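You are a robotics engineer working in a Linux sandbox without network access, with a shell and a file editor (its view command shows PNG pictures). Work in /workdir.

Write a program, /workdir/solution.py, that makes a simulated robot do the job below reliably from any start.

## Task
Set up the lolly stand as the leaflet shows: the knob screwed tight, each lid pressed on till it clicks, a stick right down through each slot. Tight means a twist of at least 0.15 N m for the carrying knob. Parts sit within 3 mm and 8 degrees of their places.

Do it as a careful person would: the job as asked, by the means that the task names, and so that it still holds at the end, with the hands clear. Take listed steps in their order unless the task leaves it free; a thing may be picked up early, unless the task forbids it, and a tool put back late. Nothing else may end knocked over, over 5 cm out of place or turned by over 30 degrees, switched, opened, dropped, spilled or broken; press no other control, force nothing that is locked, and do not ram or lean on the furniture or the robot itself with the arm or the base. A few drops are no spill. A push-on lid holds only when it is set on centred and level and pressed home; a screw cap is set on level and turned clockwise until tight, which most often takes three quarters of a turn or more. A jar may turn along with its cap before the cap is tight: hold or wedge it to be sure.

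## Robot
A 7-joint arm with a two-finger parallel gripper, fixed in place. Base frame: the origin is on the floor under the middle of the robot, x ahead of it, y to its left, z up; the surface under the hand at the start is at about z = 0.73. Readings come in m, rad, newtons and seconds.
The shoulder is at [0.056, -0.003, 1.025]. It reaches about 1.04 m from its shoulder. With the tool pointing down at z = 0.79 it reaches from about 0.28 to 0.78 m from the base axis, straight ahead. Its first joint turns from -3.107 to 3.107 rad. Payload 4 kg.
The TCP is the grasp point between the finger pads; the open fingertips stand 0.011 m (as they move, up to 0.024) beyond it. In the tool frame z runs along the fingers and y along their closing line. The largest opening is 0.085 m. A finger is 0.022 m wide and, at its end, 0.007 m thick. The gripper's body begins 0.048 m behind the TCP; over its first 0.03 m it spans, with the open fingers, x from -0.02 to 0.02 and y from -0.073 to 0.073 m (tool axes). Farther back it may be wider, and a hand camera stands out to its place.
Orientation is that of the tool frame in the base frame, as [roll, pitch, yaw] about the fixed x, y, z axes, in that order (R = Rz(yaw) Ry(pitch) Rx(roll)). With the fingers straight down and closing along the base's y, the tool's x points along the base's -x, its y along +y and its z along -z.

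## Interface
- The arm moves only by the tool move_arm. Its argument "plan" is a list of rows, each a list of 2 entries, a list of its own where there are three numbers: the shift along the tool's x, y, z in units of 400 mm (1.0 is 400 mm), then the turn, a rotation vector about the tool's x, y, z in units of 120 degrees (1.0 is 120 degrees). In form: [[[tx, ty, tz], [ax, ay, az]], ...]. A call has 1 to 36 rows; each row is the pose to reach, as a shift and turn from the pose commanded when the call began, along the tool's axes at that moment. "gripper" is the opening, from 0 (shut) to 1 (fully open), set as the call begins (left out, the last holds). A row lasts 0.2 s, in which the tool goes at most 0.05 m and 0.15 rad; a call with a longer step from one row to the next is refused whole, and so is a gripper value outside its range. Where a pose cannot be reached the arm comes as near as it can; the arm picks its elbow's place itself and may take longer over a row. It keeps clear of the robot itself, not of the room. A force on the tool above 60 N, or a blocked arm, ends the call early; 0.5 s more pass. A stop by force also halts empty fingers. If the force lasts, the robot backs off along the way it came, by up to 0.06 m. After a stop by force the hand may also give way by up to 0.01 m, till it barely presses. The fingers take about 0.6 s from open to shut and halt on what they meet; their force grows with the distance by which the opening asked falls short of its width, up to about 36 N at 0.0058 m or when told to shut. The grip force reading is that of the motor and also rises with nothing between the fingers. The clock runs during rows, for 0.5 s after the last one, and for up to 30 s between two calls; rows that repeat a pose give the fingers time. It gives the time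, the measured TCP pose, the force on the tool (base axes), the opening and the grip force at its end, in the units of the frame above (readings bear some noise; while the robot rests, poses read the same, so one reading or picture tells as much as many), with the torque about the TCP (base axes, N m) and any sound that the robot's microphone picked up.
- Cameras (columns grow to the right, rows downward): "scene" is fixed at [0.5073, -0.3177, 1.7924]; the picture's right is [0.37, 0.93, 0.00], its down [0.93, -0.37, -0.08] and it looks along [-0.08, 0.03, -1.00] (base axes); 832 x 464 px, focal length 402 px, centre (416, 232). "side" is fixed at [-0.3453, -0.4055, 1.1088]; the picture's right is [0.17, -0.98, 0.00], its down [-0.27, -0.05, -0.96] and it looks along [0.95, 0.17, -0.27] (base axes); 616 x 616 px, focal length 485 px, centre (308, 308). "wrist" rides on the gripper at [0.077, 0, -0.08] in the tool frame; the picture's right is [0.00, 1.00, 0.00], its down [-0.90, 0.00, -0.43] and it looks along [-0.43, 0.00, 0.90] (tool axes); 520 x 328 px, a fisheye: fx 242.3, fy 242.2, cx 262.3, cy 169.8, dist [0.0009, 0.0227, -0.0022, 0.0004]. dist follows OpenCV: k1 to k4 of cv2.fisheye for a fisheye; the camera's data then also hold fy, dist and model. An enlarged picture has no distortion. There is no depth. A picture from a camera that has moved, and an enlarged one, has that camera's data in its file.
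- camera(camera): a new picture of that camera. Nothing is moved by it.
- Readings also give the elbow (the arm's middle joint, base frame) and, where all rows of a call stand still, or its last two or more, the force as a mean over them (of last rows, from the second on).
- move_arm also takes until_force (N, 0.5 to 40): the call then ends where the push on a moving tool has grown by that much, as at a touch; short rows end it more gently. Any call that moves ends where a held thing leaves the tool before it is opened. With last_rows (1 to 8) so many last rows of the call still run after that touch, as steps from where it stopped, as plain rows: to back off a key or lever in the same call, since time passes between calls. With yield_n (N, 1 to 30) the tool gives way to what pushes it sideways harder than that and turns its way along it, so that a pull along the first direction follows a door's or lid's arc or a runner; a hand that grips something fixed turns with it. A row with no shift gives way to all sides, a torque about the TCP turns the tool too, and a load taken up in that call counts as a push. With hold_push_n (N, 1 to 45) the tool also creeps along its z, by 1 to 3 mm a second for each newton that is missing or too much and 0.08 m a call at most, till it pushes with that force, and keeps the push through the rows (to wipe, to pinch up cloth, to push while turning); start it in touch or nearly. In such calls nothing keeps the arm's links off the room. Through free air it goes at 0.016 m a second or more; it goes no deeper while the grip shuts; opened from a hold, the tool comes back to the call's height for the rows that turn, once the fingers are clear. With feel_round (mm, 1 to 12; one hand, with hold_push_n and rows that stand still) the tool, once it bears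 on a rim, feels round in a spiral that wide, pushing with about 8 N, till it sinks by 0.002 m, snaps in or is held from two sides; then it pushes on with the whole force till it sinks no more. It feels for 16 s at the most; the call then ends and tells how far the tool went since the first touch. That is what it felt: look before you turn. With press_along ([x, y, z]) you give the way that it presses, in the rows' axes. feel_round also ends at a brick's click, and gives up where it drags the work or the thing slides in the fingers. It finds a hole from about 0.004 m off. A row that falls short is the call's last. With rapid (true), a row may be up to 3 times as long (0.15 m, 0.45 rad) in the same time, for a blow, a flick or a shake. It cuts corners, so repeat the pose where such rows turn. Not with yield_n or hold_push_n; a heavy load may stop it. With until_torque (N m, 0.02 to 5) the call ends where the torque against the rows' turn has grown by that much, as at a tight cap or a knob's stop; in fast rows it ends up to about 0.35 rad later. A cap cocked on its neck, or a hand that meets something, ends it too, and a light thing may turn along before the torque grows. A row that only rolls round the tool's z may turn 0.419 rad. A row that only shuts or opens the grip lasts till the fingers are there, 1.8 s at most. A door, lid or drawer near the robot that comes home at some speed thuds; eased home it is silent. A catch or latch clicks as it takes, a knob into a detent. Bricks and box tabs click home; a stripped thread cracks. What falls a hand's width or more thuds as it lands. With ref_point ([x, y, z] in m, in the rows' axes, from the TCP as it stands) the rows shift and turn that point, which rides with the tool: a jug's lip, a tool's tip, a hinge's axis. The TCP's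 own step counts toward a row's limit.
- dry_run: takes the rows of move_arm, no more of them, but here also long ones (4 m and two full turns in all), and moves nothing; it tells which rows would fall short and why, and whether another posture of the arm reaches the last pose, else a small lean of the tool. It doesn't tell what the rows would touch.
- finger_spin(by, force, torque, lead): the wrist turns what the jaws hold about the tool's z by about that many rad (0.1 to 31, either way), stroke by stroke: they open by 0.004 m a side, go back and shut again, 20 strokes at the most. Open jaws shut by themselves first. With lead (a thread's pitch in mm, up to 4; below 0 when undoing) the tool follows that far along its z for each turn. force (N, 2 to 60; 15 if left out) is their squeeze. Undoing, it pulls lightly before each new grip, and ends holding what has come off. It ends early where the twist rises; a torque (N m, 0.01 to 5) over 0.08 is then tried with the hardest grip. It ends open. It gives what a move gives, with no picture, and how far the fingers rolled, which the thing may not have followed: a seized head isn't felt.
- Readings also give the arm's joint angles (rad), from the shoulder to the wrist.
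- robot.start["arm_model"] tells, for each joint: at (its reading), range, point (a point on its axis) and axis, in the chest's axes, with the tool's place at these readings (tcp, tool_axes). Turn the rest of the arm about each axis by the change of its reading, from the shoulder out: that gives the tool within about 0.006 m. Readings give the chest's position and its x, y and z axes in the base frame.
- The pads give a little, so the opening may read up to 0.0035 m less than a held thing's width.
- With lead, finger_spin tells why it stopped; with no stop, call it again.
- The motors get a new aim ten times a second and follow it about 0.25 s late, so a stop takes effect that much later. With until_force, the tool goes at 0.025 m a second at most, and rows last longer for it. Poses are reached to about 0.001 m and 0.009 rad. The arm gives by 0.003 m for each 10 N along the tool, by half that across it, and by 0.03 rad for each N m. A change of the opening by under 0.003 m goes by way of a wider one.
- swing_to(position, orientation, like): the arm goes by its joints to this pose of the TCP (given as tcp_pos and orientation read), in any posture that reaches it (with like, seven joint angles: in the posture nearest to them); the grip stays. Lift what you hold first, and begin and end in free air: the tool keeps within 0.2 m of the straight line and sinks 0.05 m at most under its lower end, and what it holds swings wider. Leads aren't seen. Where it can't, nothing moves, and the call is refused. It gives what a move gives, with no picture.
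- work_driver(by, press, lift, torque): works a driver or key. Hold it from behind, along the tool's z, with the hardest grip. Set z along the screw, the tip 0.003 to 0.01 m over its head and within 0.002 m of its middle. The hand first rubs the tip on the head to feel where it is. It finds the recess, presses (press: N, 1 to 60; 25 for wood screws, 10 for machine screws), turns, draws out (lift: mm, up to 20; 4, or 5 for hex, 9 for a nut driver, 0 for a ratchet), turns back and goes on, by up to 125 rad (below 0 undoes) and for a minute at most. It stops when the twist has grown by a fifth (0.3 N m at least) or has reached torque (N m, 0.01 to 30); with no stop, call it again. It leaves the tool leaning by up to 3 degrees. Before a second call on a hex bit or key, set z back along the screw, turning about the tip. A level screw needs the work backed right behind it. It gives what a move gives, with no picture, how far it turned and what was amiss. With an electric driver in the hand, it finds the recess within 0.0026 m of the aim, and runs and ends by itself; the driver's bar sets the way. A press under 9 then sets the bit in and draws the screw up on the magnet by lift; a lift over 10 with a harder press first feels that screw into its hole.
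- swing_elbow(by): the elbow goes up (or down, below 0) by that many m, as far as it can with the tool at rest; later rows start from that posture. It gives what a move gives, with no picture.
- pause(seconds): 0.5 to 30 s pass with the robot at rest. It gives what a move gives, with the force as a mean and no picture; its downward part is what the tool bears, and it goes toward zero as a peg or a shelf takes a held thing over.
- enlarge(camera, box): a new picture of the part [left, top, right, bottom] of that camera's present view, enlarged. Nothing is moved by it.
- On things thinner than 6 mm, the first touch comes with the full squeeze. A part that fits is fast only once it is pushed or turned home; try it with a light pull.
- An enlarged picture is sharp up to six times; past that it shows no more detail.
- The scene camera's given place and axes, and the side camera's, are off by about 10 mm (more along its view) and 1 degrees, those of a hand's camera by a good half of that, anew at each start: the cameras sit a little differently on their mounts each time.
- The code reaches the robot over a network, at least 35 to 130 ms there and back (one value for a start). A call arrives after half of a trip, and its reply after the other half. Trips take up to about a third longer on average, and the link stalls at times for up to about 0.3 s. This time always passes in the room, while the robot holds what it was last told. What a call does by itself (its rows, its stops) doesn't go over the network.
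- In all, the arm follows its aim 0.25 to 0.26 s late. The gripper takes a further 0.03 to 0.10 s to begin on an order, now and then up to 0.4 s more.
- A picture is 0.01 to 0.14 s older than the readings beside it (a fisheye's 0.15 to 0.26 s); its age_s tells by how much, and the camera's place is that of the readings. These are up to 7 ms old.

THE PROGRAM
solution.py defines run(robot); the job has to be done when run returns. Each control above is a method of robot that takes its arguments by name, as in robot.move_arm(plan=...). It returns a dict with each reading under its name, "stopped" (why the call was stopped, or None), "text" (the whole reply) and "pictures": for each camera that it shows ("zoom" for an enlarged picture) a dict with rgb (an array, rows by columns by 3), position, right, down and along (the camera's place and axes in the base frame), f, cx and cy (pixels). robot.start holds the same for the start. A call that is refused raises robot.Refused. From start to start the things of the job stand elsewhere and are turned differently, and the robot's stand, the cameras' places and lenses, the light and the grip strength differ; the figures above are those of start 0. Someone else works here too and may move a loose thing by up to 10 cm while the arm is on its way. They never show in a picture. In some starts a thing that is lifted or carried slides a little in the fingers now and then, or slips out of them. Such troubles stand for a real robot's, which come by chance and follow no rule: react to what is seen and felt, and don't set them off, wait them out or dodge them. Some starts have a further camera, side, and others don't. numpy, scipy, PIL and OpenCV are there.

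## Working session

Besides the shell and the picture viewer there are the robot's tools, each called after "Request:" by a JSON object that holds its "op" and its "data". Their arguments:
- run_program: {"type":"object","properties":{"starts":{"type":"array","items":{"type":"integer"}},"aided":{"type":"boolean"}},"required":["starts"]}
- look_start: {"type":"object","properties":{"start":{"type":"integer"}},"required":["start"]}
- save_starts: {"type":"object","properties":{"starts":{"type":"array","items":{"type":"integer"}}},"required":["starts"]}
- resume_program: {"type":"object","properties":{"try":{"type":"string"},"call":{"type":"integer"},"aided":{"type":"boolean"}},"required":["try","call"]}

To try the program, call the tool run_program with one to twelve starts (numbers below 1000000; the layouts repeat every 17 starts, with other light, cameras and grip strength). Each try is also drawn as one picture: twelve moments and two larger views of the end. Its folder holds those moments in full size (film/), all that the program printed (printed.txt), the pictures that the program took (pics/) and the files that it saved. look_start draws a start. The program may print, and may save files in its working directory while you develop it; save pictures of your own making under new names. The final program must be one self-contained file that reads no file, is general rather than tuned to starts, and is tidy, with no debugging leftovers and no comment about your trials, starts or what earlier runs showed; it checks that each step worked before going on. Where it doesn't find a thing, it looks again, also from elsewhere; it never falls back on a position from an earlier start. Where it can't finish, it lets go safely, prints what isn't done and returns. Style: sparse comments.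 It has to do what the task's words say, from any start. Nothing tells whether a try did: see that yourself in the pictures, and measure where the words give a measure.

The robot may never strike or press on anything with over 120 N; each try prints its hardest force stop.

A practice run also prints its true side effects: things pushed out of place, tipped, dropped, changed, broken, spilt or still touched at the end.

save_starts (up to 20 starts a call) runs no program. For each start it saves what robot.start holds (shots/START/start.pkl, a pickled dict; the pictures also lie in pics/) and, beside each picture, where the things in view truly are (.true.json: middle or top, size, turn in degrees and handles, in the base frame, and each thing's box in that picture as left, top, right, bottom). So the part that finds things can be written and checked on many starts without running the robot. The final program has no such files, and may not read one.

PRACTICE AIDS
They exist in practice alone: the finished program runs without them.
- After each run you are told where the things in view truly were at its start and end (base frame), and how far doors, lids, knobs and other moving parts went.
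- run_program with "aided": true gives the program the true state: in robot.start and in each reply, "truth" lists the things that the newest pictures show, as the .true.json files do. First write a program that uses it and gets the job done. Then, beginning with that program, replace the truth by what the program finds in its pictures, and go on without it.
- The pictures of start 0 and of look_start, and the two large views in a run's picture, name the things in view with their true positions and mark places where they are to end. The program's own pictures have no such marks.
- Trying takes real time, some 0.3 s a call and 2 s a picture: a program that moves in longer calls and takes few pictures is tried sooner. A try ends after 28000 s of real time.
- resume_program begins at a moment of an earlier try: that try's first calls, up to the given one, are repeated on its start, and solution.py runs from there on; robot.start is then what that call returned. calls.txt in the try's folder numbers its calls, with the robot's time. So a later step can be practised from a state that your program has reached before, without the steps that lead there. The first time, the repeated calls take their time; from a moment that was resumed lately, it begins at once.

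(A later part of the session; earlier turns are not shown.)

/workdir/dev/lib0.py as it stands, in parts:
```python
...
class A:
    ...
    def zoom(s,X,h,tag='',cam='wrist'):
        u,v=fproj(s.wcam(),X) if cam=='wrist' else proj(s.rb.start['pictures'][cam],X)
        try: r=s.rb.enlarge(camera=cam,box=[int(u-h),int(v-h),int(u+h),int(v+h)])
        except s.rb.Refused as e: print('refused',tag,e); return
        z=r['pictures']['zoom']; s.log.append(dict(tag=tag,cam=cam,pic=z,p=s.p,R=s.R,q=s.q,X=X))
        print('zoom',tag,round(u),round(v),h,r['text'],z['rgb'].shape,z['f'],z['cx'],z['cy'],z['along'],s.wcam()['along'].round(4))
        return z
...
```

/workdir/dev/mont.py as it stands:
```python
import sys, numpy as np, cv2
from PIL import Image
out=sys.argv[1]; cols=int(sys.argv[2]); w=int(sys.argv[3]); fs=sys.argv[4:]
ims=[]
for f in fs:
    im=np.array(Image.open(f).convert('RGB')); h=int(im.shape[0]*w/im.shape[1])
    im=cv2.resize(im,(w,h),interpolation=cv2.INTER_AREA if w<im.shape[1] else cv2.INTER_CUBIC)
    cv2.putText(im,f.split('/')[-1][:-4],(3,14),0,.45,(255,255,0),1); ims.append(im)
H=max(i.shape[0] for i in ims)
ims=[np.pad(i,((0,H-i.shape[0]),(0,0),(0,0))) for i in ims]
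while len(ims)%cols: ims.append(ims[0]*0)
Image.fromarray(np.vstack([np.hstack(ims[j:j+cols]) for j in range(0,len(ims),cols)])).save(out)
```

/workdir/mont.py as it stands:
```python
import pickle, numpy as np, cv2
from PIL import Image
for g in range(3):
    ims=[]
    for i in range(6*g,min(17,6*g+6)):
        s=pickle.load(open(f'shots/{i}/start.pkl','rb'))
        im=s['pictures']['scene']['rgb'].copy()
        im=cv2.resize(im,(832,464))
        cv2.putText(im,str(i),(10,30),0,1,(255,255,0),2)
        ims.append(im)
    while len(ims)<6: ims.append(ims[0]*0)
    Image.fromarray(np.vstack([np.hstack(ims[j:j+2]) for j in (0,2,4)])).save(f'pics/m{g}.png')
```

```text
truly, at the start (base frame, m): lolly stand base middle [0.667, 0.025, 0.777], turned -164.0 degrees; ring holder middle [0.725, 0.25, 0.741], turned -60.0 degrees; lolly mould middle [0.594, -0.204, 0.767], turned 119.0 degrees; lolly stick middle [0.717, -0.191, 0.795], turned -6.0 degrees; lolly mould middle [0.397, -0.265, 0.767], turned -4.0 degrees; lolly stick middle [0.713, -0.223, 0.795], turned -6.0 degrees; lolly mould middle [0.576, -0.286, 0.767], turned 49.0 degrees; lolly stick middle [0.71, -0.257, 0.795], turned -6.0 degrees; lolly mould middle [0.413, 0.01, 0.767], turned 48.0 degrees; lolly stick middle [0.706, -0.286, 0.795], turned -6.0 degrees; lolly mould middle [0.424, -0.132, 0.767], turned 66.0 degrees; lolly stick middle [0.702, -0.32, 0.795], turned -6.0 degrees; lolly mould middle [0.501, -0.123, 0.767], turned -101.0 degrees; lolly stick middle [0.699, -0.35, 0.795], turned -6.0 degrees; carrying knob middle [0.503, 0.102, 0.759], turned 111.0 degrees; mould lid middle [0.372, 0.236, 0.741], turned 109.0 degrees
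truly, at the end (base frame, m): lolly stand base middle [0.667, 0.025, 0.777], turned -164.0 degrees; ring holder middle [0.725, 0.25, 0.741], turned -60.0 degrees; lolly mould middle [0.594, -0.204, 0.767], turned 119.0 degrees; lolly stick middle [0.717, -0.191, 0.795], turned -6.0 degrees; lolly mould middle [0.397, -0.265, 0.767], turned -4.0 degrees; lolly stick middle [0.713, -0.223, 0.795], turned -6.0 degrees; lolly mould middle [0.576, -0.286, 0.767], turned 49.0 degrees; lolly stick middle [0.71, -0.257, 0.795], turned -6.0 degrees; lolly mould middle [0.413, 0.01, 0.767], turned 48.0 degrees; lolly stick middle [0.706, -0.286, 0.795], turned -6.0 degrees; lolly mould middle [0.424, -0.132, 0.767], turned 66.0 degrees; lolly stick middle [0.702, -0.32, 0.795], turned -6.0 degrees; lolly mould middle [0.501, -0.123, 0.767], turned -101.0 degrees; lolly stick middle [0.699, -0.35, 0.795], turned -6.0 degrees; carrying knob middle [0.503, 0.102, 0.759], turned 111.0 degrees; mould lid middle [0.372, 0.236, 0.741], turned 109.0 degrees
go 1.6 [0.426, -0.0102, 1.0405] d [-0.2  1.   0.5] F [-0.3, -0.4, 0.0] M [0.02, 0.02, 0.01] w 0.0853 0.2 None {}
go 7.9 [0.4967, -0.0131, 1.0433] d [-0.3  0.3  0.4] F [0.3, 0.8, 0.3] M [0.01, -0.03, -0.01] w 0.0853 0.0 None {'mean force': [0.37, 0.1, -0.11]}
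[0.344, -0.007, 0.379, 2.007, 0.002, 0.637, 0.003] [0.064, -0.0063, 1.4453]
go 11.0 [0.5507, 0.0602, 0.9691] d [-0.2 -0.3 -0.1] F [-0.9, -0.2, -0.2] M [0.0, 0.0, -0.01] w 0.0853 0.1 None {'mean force': [0.06, 0.43, -0.14]}
[-0.321, 0.34, -0.098, 1.997, -1.005, 0.693, 1.824] [0.1923, -0.0457, 1.4202]
go 15.2 [0.519, 0.0999, 0.9608] d [-0.1  0.2 -0. ] F [0.3, -0.1, -0.1] M [-0.02, 0.0, -0.05] w 0.0853 0.1 None {'mean force': [-0.18, 0.09, -0.11]}
[1.164, 0.592, 1.204, 1.761, -0.403, 0.956, -0.621] [0.1624, 0.2182, 1.3717]
go 19.0 [0.6108, 0.131, 0.9671] d [ 0.3  0.5 -1. ] F [0.0, -0.1, 0.1] M [-0.03, 0.0, 0.01] w 0.0853 0.1 None {'mean force': [0.11, -0.23, 0.39]}
[0.785, 0.878, 1.29, 1.293, -0.927, 1.51, -1.871] [0.2978, 0.2261, 1.2902]
go 23.6 [0.4912, -0.204, 1.0032] d [-1.3  0.7  0.3] F [-0.5, -0.4, -0.5] M [0.02, 0.0, 0.02] w 0.0853 0.1 None {'mean force': [0.08, 0.01, 0.35]}
[0.209, 0.175, 0.82, 2.002, -0.459, 0.569, 0.574] [0.1381, 0.0079, 1.4409]
go 25.5 [0.6436, -0.1374, 0.9703] d [-0.5  0.5 -0.2] F [-1.5, 0.1, 0.7] M [0.01, 0.01, 0.02] w 0.0853 0.1 None {'mean force': [1.02, 0.07, -0.06]}
[0.019, 0.445, 0.466, 1.773, -0.82, 0.517, 0.953] [0.243, -0.0039, 1.4027]

start 11: the program ran to its end; ended at 25 s after 16 calls; force stops 0; side effects: none; picture: runs/009_start11/film.png
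truly, at the start (base frame, m): lolly stand base middle [0.607, 0.034, 0.777], turned 1.0 degrees; ring holder middle [0.741, 0.303, 0.741], turned -62.0 degrees; lolly mould middle [0.736, 0.113, 0.767], turned 96.0 degrees; lolly stick middle [0.737, -0.023, 0.795], turned -1.0 degrees; lolly mould middle [0.609, -0.265, 0.767], turned 136.0 degrees; lolly stick middle [0.736, -0.055, 0.795], turned -1.0 degrees; lolly mould middle [0.468, 0.035, 0.767], turned -68.0 degrees; lolly stick middle [0.735, -0.089, 0.795], turned -1.0 degrees; lolly mould middle [0.425, 0.152, 0.767], turned -127.0 degrees; lolly stick middle [0.734, -0.119, 0.795], turned -1.0 degrees; lolly mould middle [0.612, -0.104, 0.767], turned 170.0 degrees; lolly stick middle [0.733, -0.153, 0.795], turned -1.0 degrees; lolly mould middle [0.478, -0.052, 0.767], turned -69.0 degrees; lolly stick middle [0.733, -0.183, 0.795], turned -1.0 degrees; carrying knob middle [0.402, 0.067, 0.759], turned 149.0 degrees; mould lid middle [0.5, 0.375, 0.741], turned -90.0 degrees
truly, at the end (base frame, m): lolly stand base middle [0.607, 0.034, 0.777], turned 1.0 degrees; ring holder middle [0.741, 0.303, 0.741], turned -62.0 degrees; lolly mould middle [0.736, 0.113, 0.767], turned 96.0 degrees; lolly stick middle [0.737, -0.023, 0.795], turned -1.0 degrees; lolly mould middle [0.609, -0.265, 0.767], turned 136.0 degrees; lolly stick middle [0.736, -0.055, 0.795], turned -1.0 degrees; lolly mould middle [0.468, 0.035, 0.767], turned -68.0 degrees; lolly stick middle [0.735, -0.089, 0.795], turned -1.0 degrees; lolly mould middle [0.425, 0.152, 0.767], turned -127.0 degrees; lolly stick middle [0.734, -0.119, 0.795], turned -1.0 degrees; lolly mould middle [0.612, -0.104, 0.767], turned 170.0 degrees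; lolly stick middle [0.733, -0.153, 0.795], turned -1.0 degrees; lolly mould middle [0.478, -0.052, 0.767], turned -69.0 degrees; lolly stick middle [0.733, -0.183, 0.795], turned -1.0 degrees; carrying knob middle [0.402, 0.067, 0.759], turned 149.0 degrees; mould lid middle [0.5, 0.375, 0.741], turned -90.0 degrees
go 1.2 [0.4305, 0.1131, 1.0395] d [ 1.2 -0.3 -0.5] F [0.6, -0.1, -0.4] M [0.02, -0.01, 0.01] w 0.0852 0.0 None {}
go 7.1 [0.4971, 0.1333, 1.0434] d [ 0.1 -0.7  0.5] F [0.1, 0.4, -0.5] M [0.0, -0.03, 0.0] w 0.0852 0.0 None {'mean force': [0.08, -0.13, -0.06]}
[-0.232, 0.079, -0.557, 1.932, 0.082, 0.641, -0.068] [0.086, -0.0121, 1.4463]
go 8.8 [0.5545, 0.1783, 0.9703] d [-0.5  0.5  1.1] F [1.5, 0.1, 0.0] M [-0.02, 0.02, -0.02] w 0.0852 0.1 None {'mean force': [0.64, 0.27, -0.47]}
[-0.339, 0.356, -0.682, 2.066, -0.035, 0.129, 0.393] [0.1945, -0.0556, 1.4223]
go 13.0 [0.5334, 0.2228, 0.9614] d [ 0.2 -0.5  0.6] F [0.2, -0.4, 0.2] M [0.0, -0.02, 0.01] w 0.0852 0.1 None {'mean force': [-0.12, 0.37, 0.19]}
[0.929, 0.6, 0.536, 1.415, 0.003, 1.155, -1.457] [0.2099, 0.1907, 1.3684]
go 16.9 [0.6298, 0.2315, 0.9677] d [ 0.6 -0.5 -0.4] F [0.2, 0.6, 0.7] M [0.0, 0.0, 0.01] w 0.0852 0.1 None {'mean force': [0.26, -0.29, -0.15]}
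[0.709, 0.787, 0.75, 1.084, -0.564, 1.356, -2.555] [0.2933, 0.1902, 1.3186]
go 22.5 [0.5535, -0.0486, 1.0028] d [-0.4  0.1 -0.1] F [0.1, -0.5, 0.0] M [0.01, -0.02, 0.0] w 0.0852 0.0 None {'mean force': [-0.12, -0.14, -0.05]}
[-0.08, 0.188, 0.07, 1.929, -0.155, 0.534, 0.257] [0.1385, -0.0141, 1.4358]
go 24.5 [0.6759, 0.0638, 0.9701] d [-0.3  0.7 -0.4] F [-0.5, 0.1, -0.5] M [0.01, -0.01, -0.02] w 0.0852 0.2 None {'mean force': [0.69, 0.35, -0.33]}
[-0.061, 0.469, -0.122, 1.695, -0.236, 0.408, 0.45] [0.2478, -0.0142, 1.3993]

start 12: the program ran to its end; ended at 23 s after 16 calls; force stops 0; side effects: none; picture: runs/009_start12/film.png
truly, at the start (base frame, m): lolly stand base middle [0.589, -0.411, 0.777], turned -139.0 degrees; ring holder middle [0.827, -0.345, 0.741], turned -109.0 degrees; lolly mould middle [0.417, -0.752, 0.767], turned 49.0 degrees; lolly stick middle [0.425, -0.532, 0.795], turned -33.0 degrees; lolly mould middle [0.456, -0.312, 0.767], turned 112.0 degrees; lolly stick middle [0.408, -0.559, 0.795], turned -33.0 degrees; lolly mould middle [0.254, -0.426, 0.767], turned 0.0 degrees; lolly stick middle [0.389, -0.587, 0.795], turned -33.0 degrees; lolly mould middle [0.572, -0.605, 0.767], turned -65.0 degrees; lolly stick middle [0.373, -0.612, 0.795], turned -33.0 degrees; lolly mould middle [0.392, -0.462, 0.767], turned -61.0 degrees; lolly stick middle [0.354, -0.641, 0.795], turned -33.0 degrees; lolly mould middle [0.221, -0.55, 0.767], turned 81.0 degrees; lolly stick middle [0.337, -0.666, 0.795], turned -33.0 degrees; carrying knob middle [0.493, -0.23, 0.759], turned -124.0 degrees; mould lid middle [0.623, -0.104, 0.741], turned -95.0 degrees
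truly, at the end (base frame, m): lolly stand base middle [0.589, -0.411, 0.777], turned -139.0 degrees; ring holder middle [0.827, -0.345, 0.741], turned -109.0 degrees; lolly mould middle [0.417, -0.752, 0.767], turned 49.0 degrees; lolly stick middle [0.425, -0.532, 0.795], turned -33.0 degrees; lolly mould middle [0.456, -0.312, 0.767], turned 112.0 degrees; lolly stick middle [0.408, -0.559, 0.795], turned -33.0 degrees; lolly mould middle [0.254, -0.426, 0.767], turned 0.0 degrees; lolly stick middle [0.389, -0.587, 0.795], turned -33.0 degrees; lolly mould middle [0.572, -0.605, 0.767], turned -65.0 degrees; lolly stick middle [0.373, -0.612, 0.795], turned -33.0 degrees; lolly mould middle [0.392, -0.462, 0.767], turned -61.0 degrees; lolly stick middle [0.354, -0.641, 0.795], turned -33.0 degrees; lolly mould middle [0.221, -0.55, 0.767], turned 81.0 degrees; lolly stick middle [0.337, -0.666, 0.795], turned -33.0 degrees; carrying knob middle [0.493, -0.23, 0.759], turned -124.0 degrees; mould lid middle [0.623, -0.104, 0.741], turned -95.0 degrees
go 1.6 [0.4503, -0.3247, 1.0412] d [ 2.4 -0.5  1.2] F [-0.2, 0.0, -0.2] M [0.0, -0.01, -0.02] w 0.085 0.1 None {}
go 6.8 [0.5026, -0.3687, 1.0439] d [0.2 0.6 1. ] F [-0.7, -0.2, 0.7] M [0.04, 0.02, 0.01] w 0.085 0.0 None {'mean force': [0.11, 0.23, 0.11]}
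[-1.117, 0.382, -0.595, 1.588, 0.374, 0.754, -0.293] [0.1201, -0.1426, 1.4165]
go 9.3 [0.5841, -0.3552, 0.9709] d [-1.   1.1  1.7] F [0.3, -0.6, 0.0] M [0.03, -0.01, 0.03] w 0.085 0.0 None {'mean force': [-0.08, 0.24, 0.07]}
[-1.419, 0.819, -1.049, 1.562, 0.405, 0.552, 0.504] [0.0976, -0.3005, 1.3179]
go 13.0 [0.5906, -0.3051, 0.9608] d [ 0.5  1.  -0. ] F [0.7, -0.1, 0.2] M [0.0, 0.01, -0.01] w 0.085 0.0 None {'mean force': [-0.33, 0.02, 0.06]}
[-0.4, 0.691, -0.024, 1.178, 0.316, 1.162, -1.25] [0.3057, -0.1079, 1.3511]
go 16.6 [0.6779, -0.3489, 0.9685] d [ 1.2 -0.4  0.4] F [0.6, -0.6, -0.3] M [0.01, -0.03, 0.0] w 0.085 0.0 None {'mean force': [0.54, -0.08, 0.2]}
[-0.529, 1.108, 0.084, 0.257, -0.133, 1.698, -2.506] [0.3801, -0.1952, 1.212]
go 21.3 [0.382, -0.5177, 1.0035] d [ 0.6 -0.1  0.6] F [-0.5, -0.5, -0.1] M [-0.04, -0.01, 0.03] w 0.085 0.1 None {'mean force': [-0.13, -0.21, 0.17]}
[-1.272, 0.463, -0.37, 1.562, 0.279, 0.656, -0.195] [0.1084, -0.1784, 1.4036]
go 23.1 [0.5433, -0.5593, 0.9708] d [ 1.1 -1.4  0.3] F [0.4, -0.8, 0.4] M [0.0, -0.01, 0.01] w 0.085 0.1 None {'mean force': [0.31, -0.31, -0.12]}
[-1.134, 0.761, -0.442, 1.227, 0.316, 0.621, 0.002] [0.1753, -0.2653, 1.3353]
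```

```bash
ls /workdir/runs
```

```text
002_start4
003_start4
004_start4
005_start4
006_start4
007_start4
008_start4
009_start0
009_start1
009_start10
009_start11
009_start12
009_start2
009_start3
009_start5
009_start6
009_start7
009_start8
009_start9
```

```bash
cd /workdir; ls runs/009_start1/pics runs/009_start1; python3 dev/mont.py pics/a.png 3 620 runs/009_start1/pics/*wrist.png runs/009_start12/pics/*wrist.png
```

```text
runs/009_start1:
calls.txt
film
film.png
log.pkl
pics
printed.txt
solution.py

runs/009_start1/pics:
000_scene.json
000_scene.png
000_side.json
000_side.png
000_wrist.json
000_wrist.png
004_wrist.json
004_wrist.png
006_wrist.json
006_wrist.png
007_zoom.json
007_zoom.png
010_wrist.json
010_wrist.png
011_zoom.json
011_zoom.png
013_wrist.json
013_wrist.png
014_zoom.json
014_zoom.png
017_wrist.json
017_wrist.png
019_wrist.json
019_wrist.png
```

View /workdir/pics/a.png

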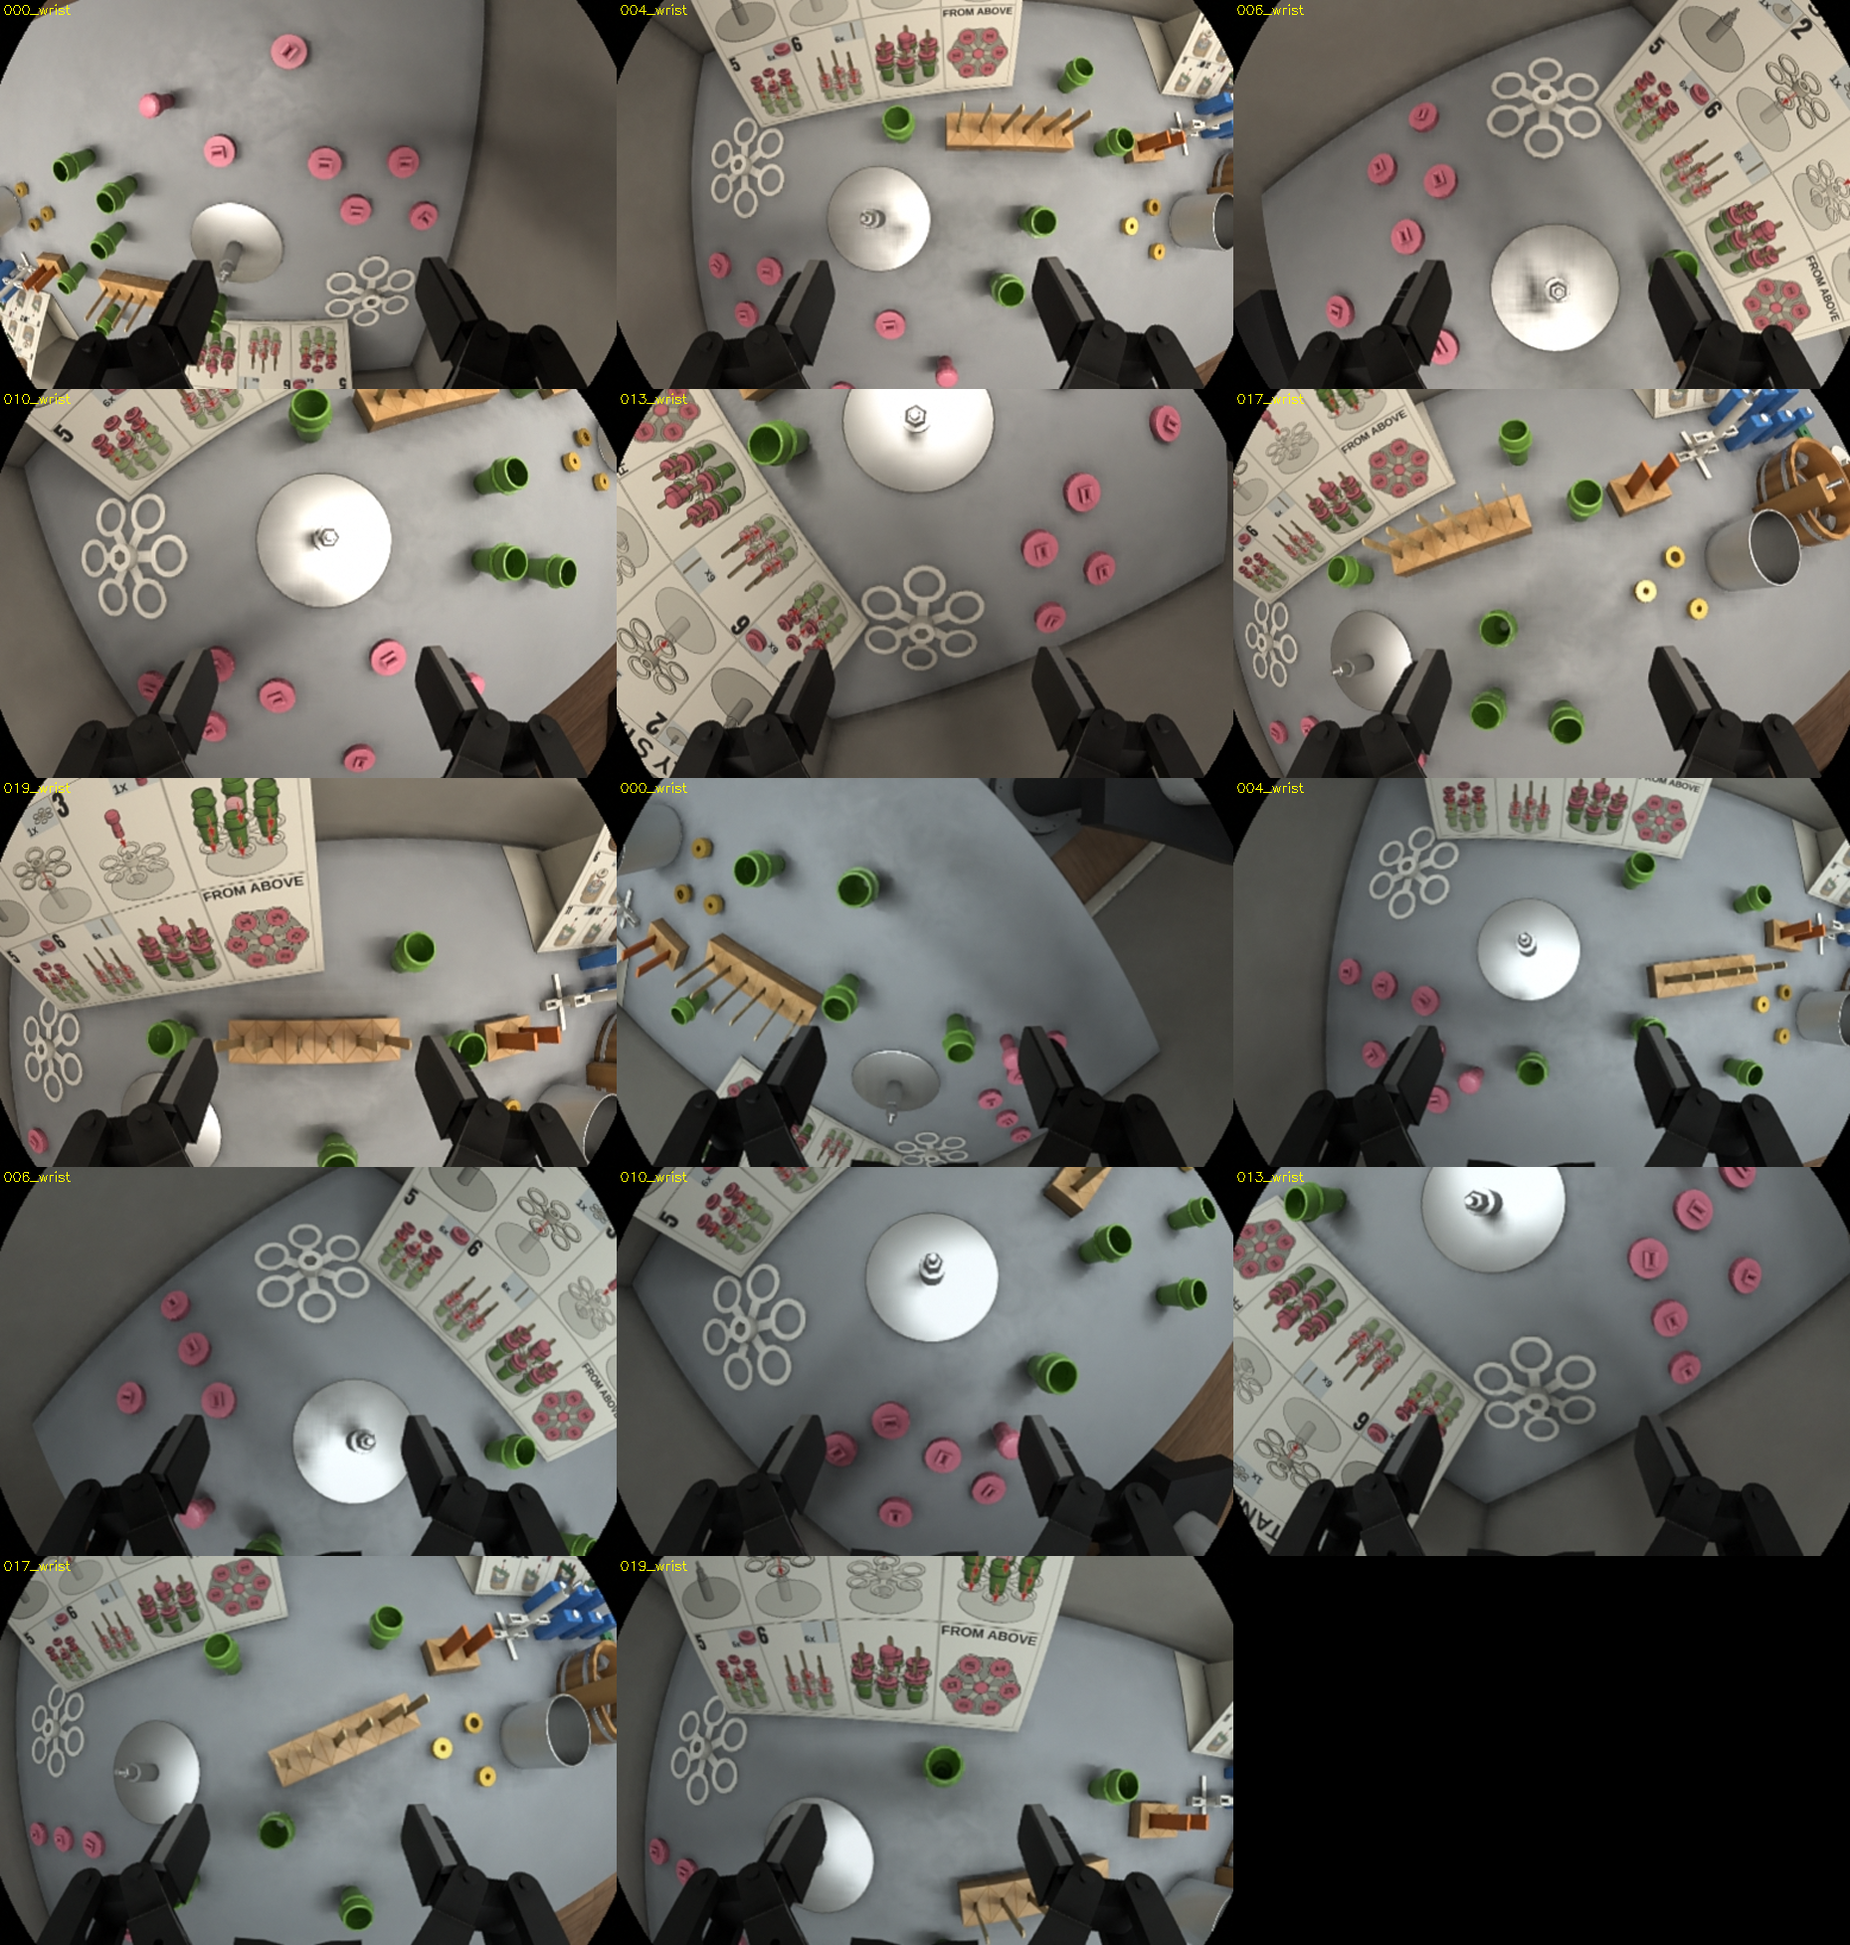

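```bash
cd /workdir; ls runs/008_start4/pics/*.png runs/005_start4/pics/*.png pics/d4 | tr '\n' ' '; python3 - <<'E'
import json,glob
fs=[f for f in sorted(glob.glob('runs/008_start4/pics/*zoom.json')) if json.load(open(f))['position'][0]>0]
open('/tmp/l','w').write(' '.join(f[:-4]+'png' for f in fs)); print(len(fs))
E
python3 dev/mont.py pics/a.png 4 480 $(cat /tmp/l | tr ' ' '\n' | tail -16)
```

```text
runs/005_start4/pics/000_scene.png runs/005_start4/pics/000_side.png runs/005_start4/pics/000_wrist.png runs/005_start4/pics/009_zoom.png runs/005_start4/pics/011_zoom.png runs/005_start4/pics/015_zoom.png runs/005_start4/pics/020_zoom.png runs/005_start4/pics/021_zoom.png runs/005_start4/pics/023_zoom.png runs/005_start4/pics/028_zoom.png runs/005_start4/pics/034_zoom.png runs/005_start4/pics/037_zoom.png runs/005_start4/pics/040_zoom.png runs/005_start4/pics/045_zoom.png runs/005_start4/pics/048_zoom.png runs/005_start4/pics/052_zoom.png runs/005_start4/pics/055_zoom.png runs/005_start4/pics/058_zoom.png runs/005_start4/pics/060_zoom.png runs/008_start4/pics/057_zoom.png runs/008_start4/pics/058_side.png runs/008_start4/pics/090_zoom.png runs/008_start4/pics/096_zoom.png runs/008_start4/pics/101_zoom.png runs/008_start4/pics/105_zoom.png runs/008_start4/pics/111_zoom.png runs/008_start4/pics/112_zoom.png runs/008_start4/pics/117_zoom.png runs/008_start4/pics/121_zoom.png runs/008_start4/pics/126_zoom.png runs/008_start4/pics/129_zoom.png runs/008_start4/pics/145_zoom.png runs/008_start4/pics/149_zoom.png runs/008_start4/pics/150_zoom.png runs/008_start4/pics/155_zoom.png runs/008_start4/pics/159_zoom.png runs/008_start4/pics/161_zoom.png runs/008_start4/pics/165_zoom.png runs/008_start4/pics/167_zoom.png runs/008_start4/pics/168_zoom.png runs/008_start4/pics/171_zoom.png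 runs/008_start4/pics/172_zoom.png  pics/d4: 00hand.png 01hand.png 02hand.png 03fing0.6.png 04fing0.3.png 05fing0.png 06base.png 07post.png 08base.png 09post.png 10base.png 11post.png 12base.png 13post.png 14base.png 15post.png 16base.png 17post.png 18base.png 19post.png 20base.png 21post.png 22holder.png 23hub.png 24holder.png 25hub.png 26holder.png 27hub.png 28holder.png 29hub.png 30knob.png 31knob.png 32knob.png 33knob.png 34lid.png 35lid.png 36lid.png 37mould.png 38mould.png 39mould.png 40mould.png 41stick.png 42stick.png 43stick.png 44survey.png 45survey.png 46survey.png o06.png o07.png o08.png o09.png o10.png o11.png o12.png o13.png o14.png o15.png o16.png o17.png o18.png o19.png o20.png o21.png o22.png o23.png o24.png o25.png o26.png o27.png o28.png o29.png o30.png o31.png o32.png o33.png o34.png o35.png o36.png o37.png o38.png o39.png 22
```

View /workdir/pics/a.png

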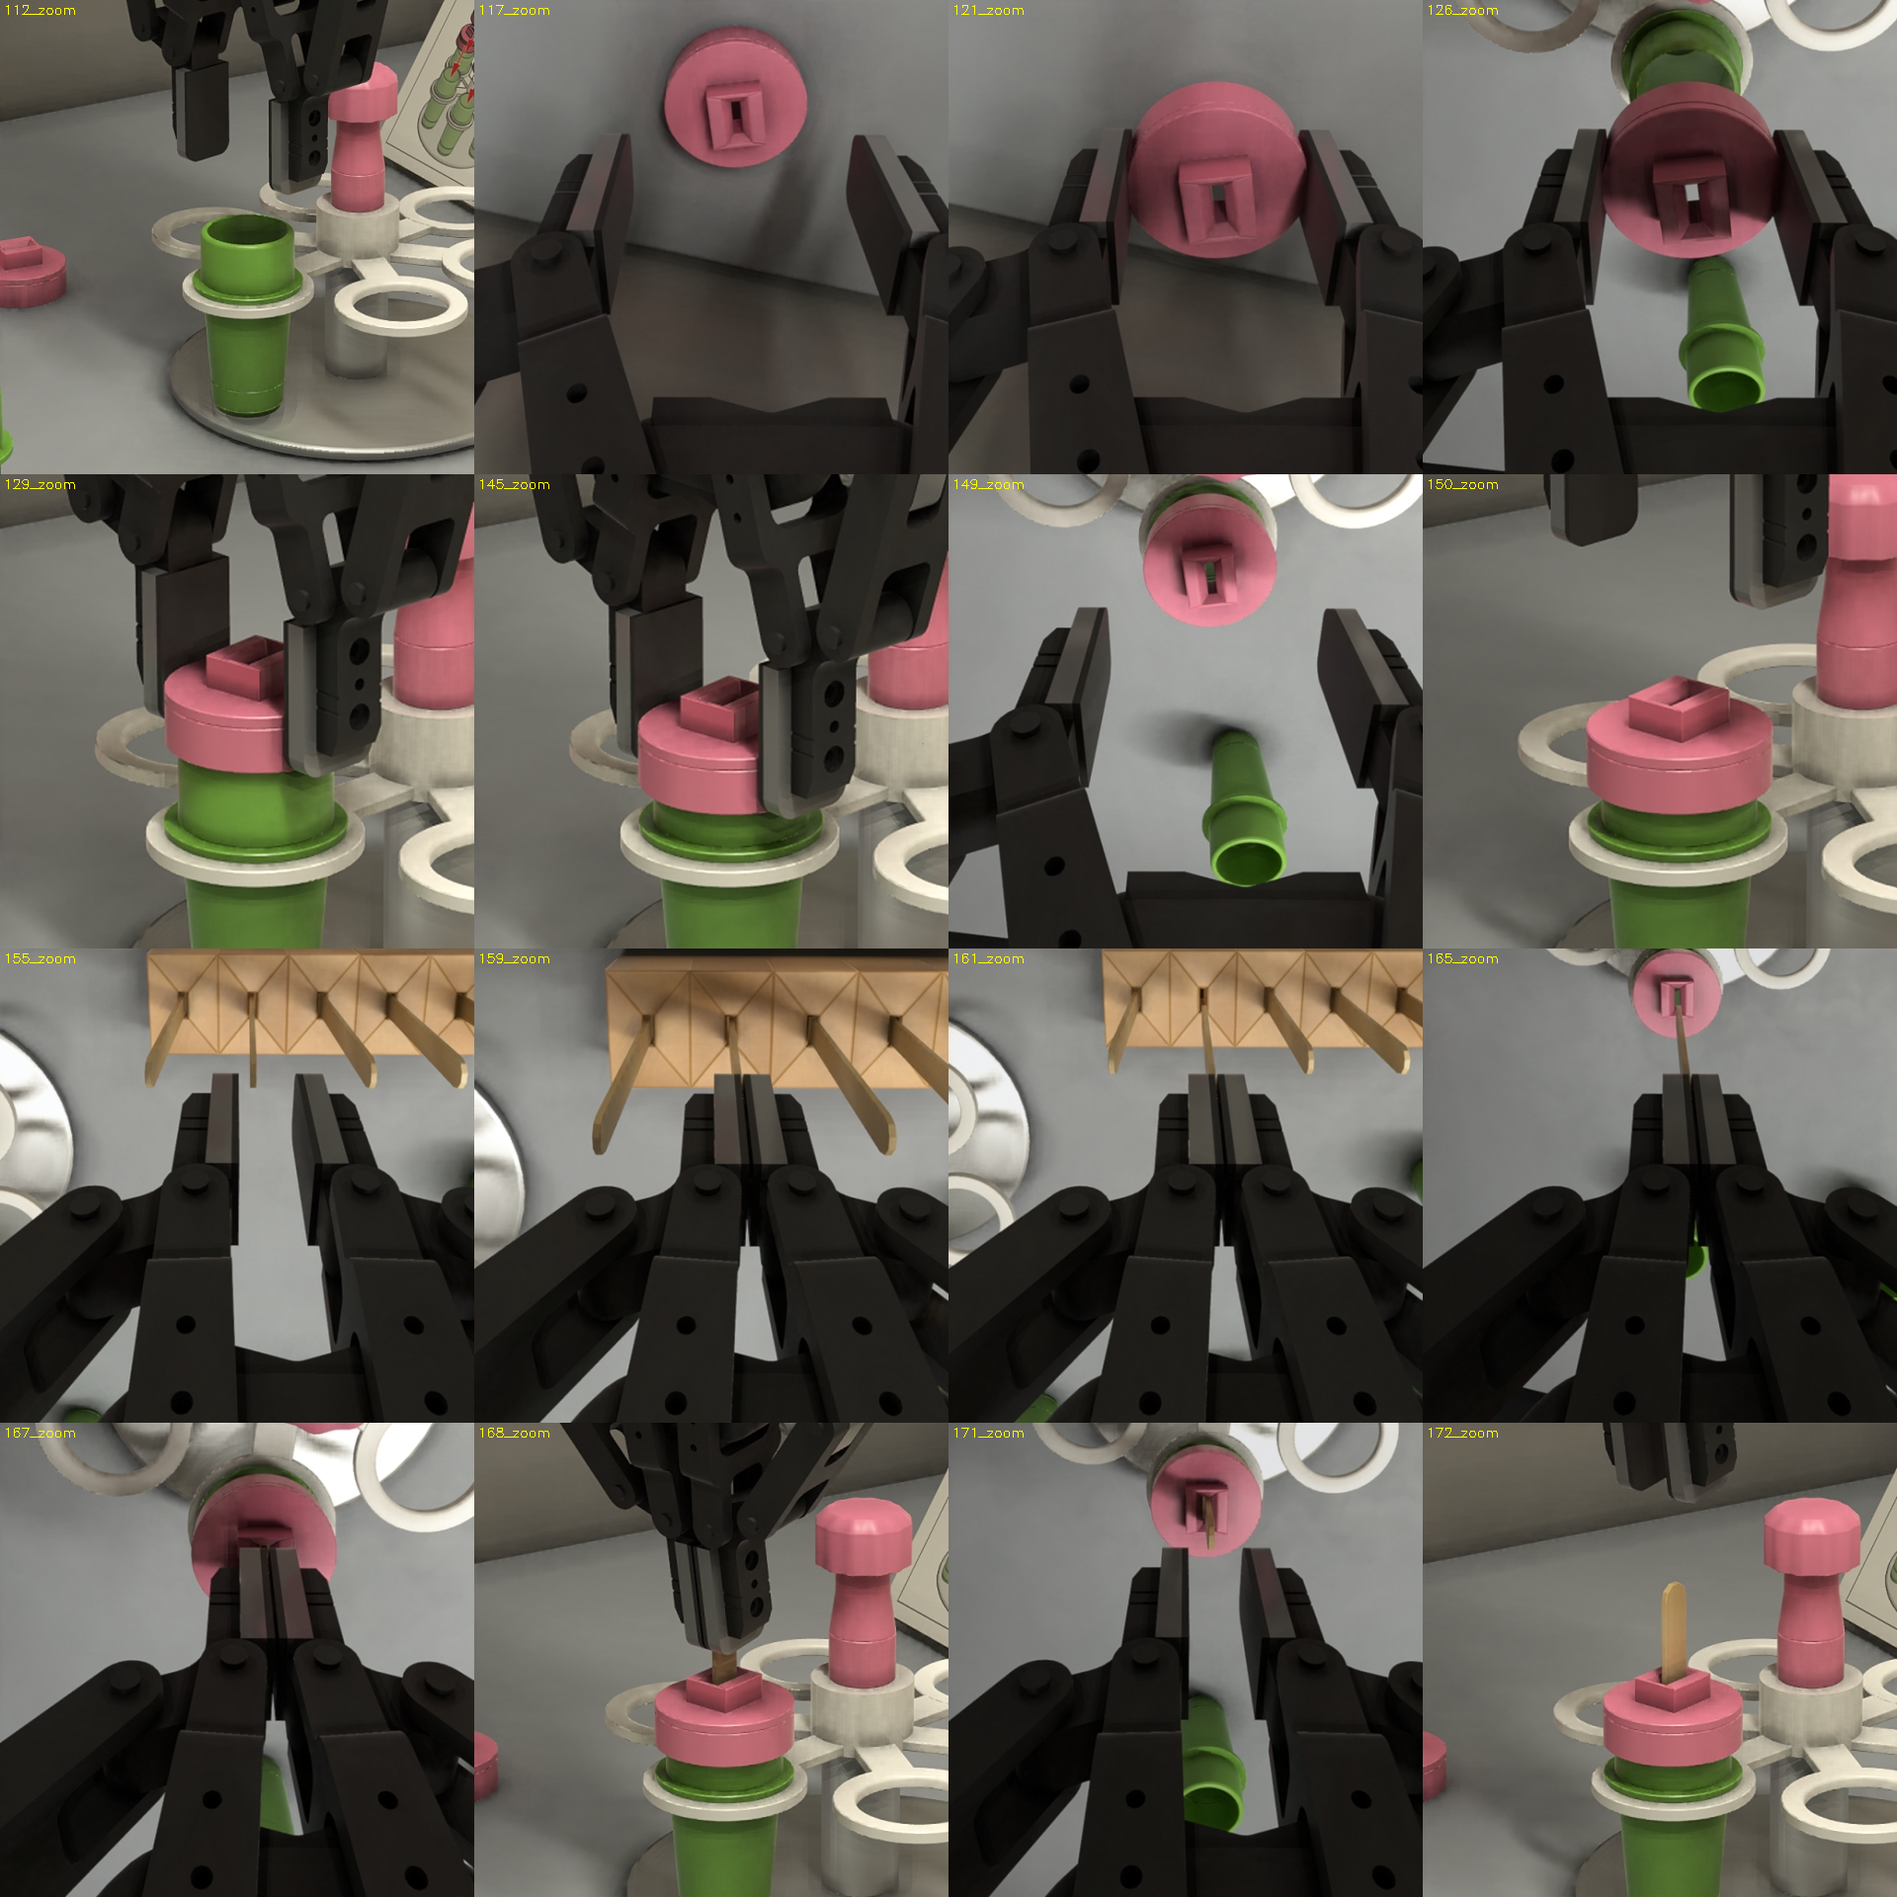

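```bash
cd /workdir; cat > dev/t2.py <<'E'
import pickle,glob,numpy as np
from scipy.spatial.transform import Rotation as Rot
np.set_printoptions(precision=5,suppress=True,linewidth=200)
A=[]
for f in sorted(glob.glob('runs/009_*/log.pkl')):
    L=pickle.load(open(f,'rb')); o=[]
    for l in L:
        p=l['pic']
        if 'dist' not in p: continue
        R=Rot.from_euler('xyz',l['r']['orientation']).as_matrix(); Rc=np.array([p['right'],p['down'],p['along']]).T
        N=np.array([[0,1,0],[-.9026,0,-.4305],[-.4305,0,.9026]]).T
        o.append(np.r_[R.T@(np.array(p['position'])-l['r']['tcp_pos']),Rot.from_matrix(R.T@Rc@N.T).as_rotvec()])
    o=np.array(o); print(f,np.median(o,0),o.std(0)); A.append(o)
A=np.vstack(A); print(A.mean(0),np.median(A,0),A.std(0)/np.sqrt(len(A)))
print({k:v for k,v in L[2]['pic'].items() if k!='rgb'}); print({k:v for k,v in L[1]['pic'].items() if k!='rgb'})
print(pickle.load(open('dev/geo.pkl','rb'))[2])
E
python3 dev/t2.py; python3 dev/mont.py pics/a.png 5 380 pics/d4/{07,09,11,13,15,17,19,21}post.png pics/d4/{41,42,43}stick.png pics/d4/{30,31}knob.png pics/d4/{34,35}lid.png
```

```text
runs/009_start0/log.pkl [ 0.0769  -0.00032 -0.08042  0.00085  0.0006   0.00015] [0.00018 0.00038 0.00022 0.00124 0.0012  0.00084]
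runs/009_start1/log.pkl [ 0.07756 -0.00019 -0.08007  0.00011 -0.00017 -0.00102] [0.00027 0.00057 0.00029 0.00084 0.00031 0.00043]
runs/009_start10/log.pkl [ 0.07741 -0.0004  -0.08037 -0.00103 -0.00035  0.00056] [0.0004  0.00021 0.00023 0.00077 0.00049 0.00047]
runs/009_start11/log.pkl [ 0.07678 -0.00006 -0.0807   0.00034  0.00041 -0.00011] [0.00032 0.00039 0.00011 0.00054 0.0009  0.00045]
runs/009_start12/log.pkl [ 0.07746  0.00017 -0.08028 -0.00012  0.00003 -0.00003] [0.00032 0.00028 0.00021 0.00073 0.00088 0.00044]
runs/009_start2/log.pkl [ 0.077    0.00034 -0.08033  0.0001  -0.00063  0.00014] [0.00015 0.00028 0.00022 0.00116 0.00062 0.00048]
runs/009_start3/log.pkl [ 0.07726  0.00035 -0.08038 -0.00091 -0.00215  0.00087] [0.00016 0.00025 0.00018 0.00137 0.00182 0.00052]
runs/009_start5/log.pkl [ 0.0769  -0.00023 -0.08066 -0.00099  0.00067  0.00117] [0.00017 0.00047 0.00018 0.00101 0.00064 0.0005 ]
runs/009_start6/log.pkl [ 0.07689 -0.00028 -0.08024 -0.00021  0.00146 -0.00046] [0.00039 0.0002  0.0001  0.00055 0.00127 0.00034]
runs/009_start7/log.pkl [ 0.07732 -0.0003  -0.08031  0.00016 -0.00074 -0.00038] [0.00038 0.00026 0.00019 0.00073 0.00084 0.00064]
runs/009_start8/log.pkl [ 0.07721  0.00037 -0.08049  0.       0.0003   0.00092] [0.00028 0.00038 0.00013 0.00078 0.00112 0.00052]
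runs/009_start9/log.pkl [ 0.07679 -0.00004 -0.08045  0.00006 -0.00007  0.0006 ] [0.00025 0.0004  0.00017 0.00083 0.00046 0.00071]
[ 0.07712 -0.00002 -0.08039 -0.00006 -0.00001  0.00023] [ 0.0771  -0.0001  -0.08042 -0.00006 -0.00007  0.00009] [0.00004 0.00005 0.00003 0.00012 0.00014 0.0001 ]
{'position': array([0.6147, 0.223 , 1.079 ]), 'right': array([ 0.8297, -0.5582, -0.0006]), 'down': array([-0.5402, -0.8025, -0.2533]), 'along': array([ 0.1409,  0.2104, -0.9674]), 'f': 661.6, 'cx': 260.8, 'cy': 482.6, 'age_s': 0.256}
{'position': array([0.6147, 0.223 , 1.079 ]), 'right': array([ 0.8297, -0.5583, -0.0005]), 'down': array([-0.5402, -0.8025, -0.2533]), 'along': array([ 0.1409,  0.2104, -0.9674]), 'f': 242.3, 'cx': 262.3, 'cy': 169.8, 'fy': 242.2, 'dist': array([ 0.0009,  0.0227, -0.0022,  0.0004]), 'model': 'fisheye', 'age_s': 0.243}
{'hR': np.float64(0.06200012396817346), 'hro': np.float64(0.025946593015177682), 'hri': np.float64(0.018958858926893286), 'hz': np.float64(0.0036456892043173197), 'hubr': np.float64(0.01703017220502369), 'hubz': np.float64(0.022000011155618032), 'hex': np.float64(0.017042968945063422), 'mb': np.float64(0.013813721287662103), 'mr1': np.float64(0.01814604922705417), 'mf': np.float64(0.022059987415629926), 'mfz': np.float64(0.054279984454148354), 'mt': np.float64(0.016682172902943486), 'mtz': np.float64(0.07474506994026713), 'mrho': np.float64(0.0007026823518631896), 'mu': np.float64(0.018392171301997808), 'lr': np.float64(0.021999995762062276), 'lz': np.float64(0.013403474563896687), 'lbx': np.float64(0.008976678093657467), 'lby': np.float64(0.00797073699621172), 'lbz': np.float64(0.02199999226534257), 'kr': np.float64(0.011068670431803249), 'kz1': np.float64(0.01489426357836618), 'kr2': np.float64(0.007581489444677393), 'kh': np.float64(0.01574682814599411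), 'khz0': np.float64(0.04010825213727048), 'khz1': np.float64(0.05349508607514767), 'kt': np.float64(0.011101032532505117), 'ktz': np.float64(0.0579999979199739), 'br': np.float64(0.07799991846294527), 'bz': np.float64(0.0018905536842868088), 'pr': np.float64(0.012701701265510594), 'pz': np.float64(0.0564934036313137), 'phex': np.float64(0.015852073417644337), 'phz': np.float64(0.07521238950413213), 'sr': np.float64(0.0029572140629390785), 'sz': np.float64(0.09349104525405462)}
```

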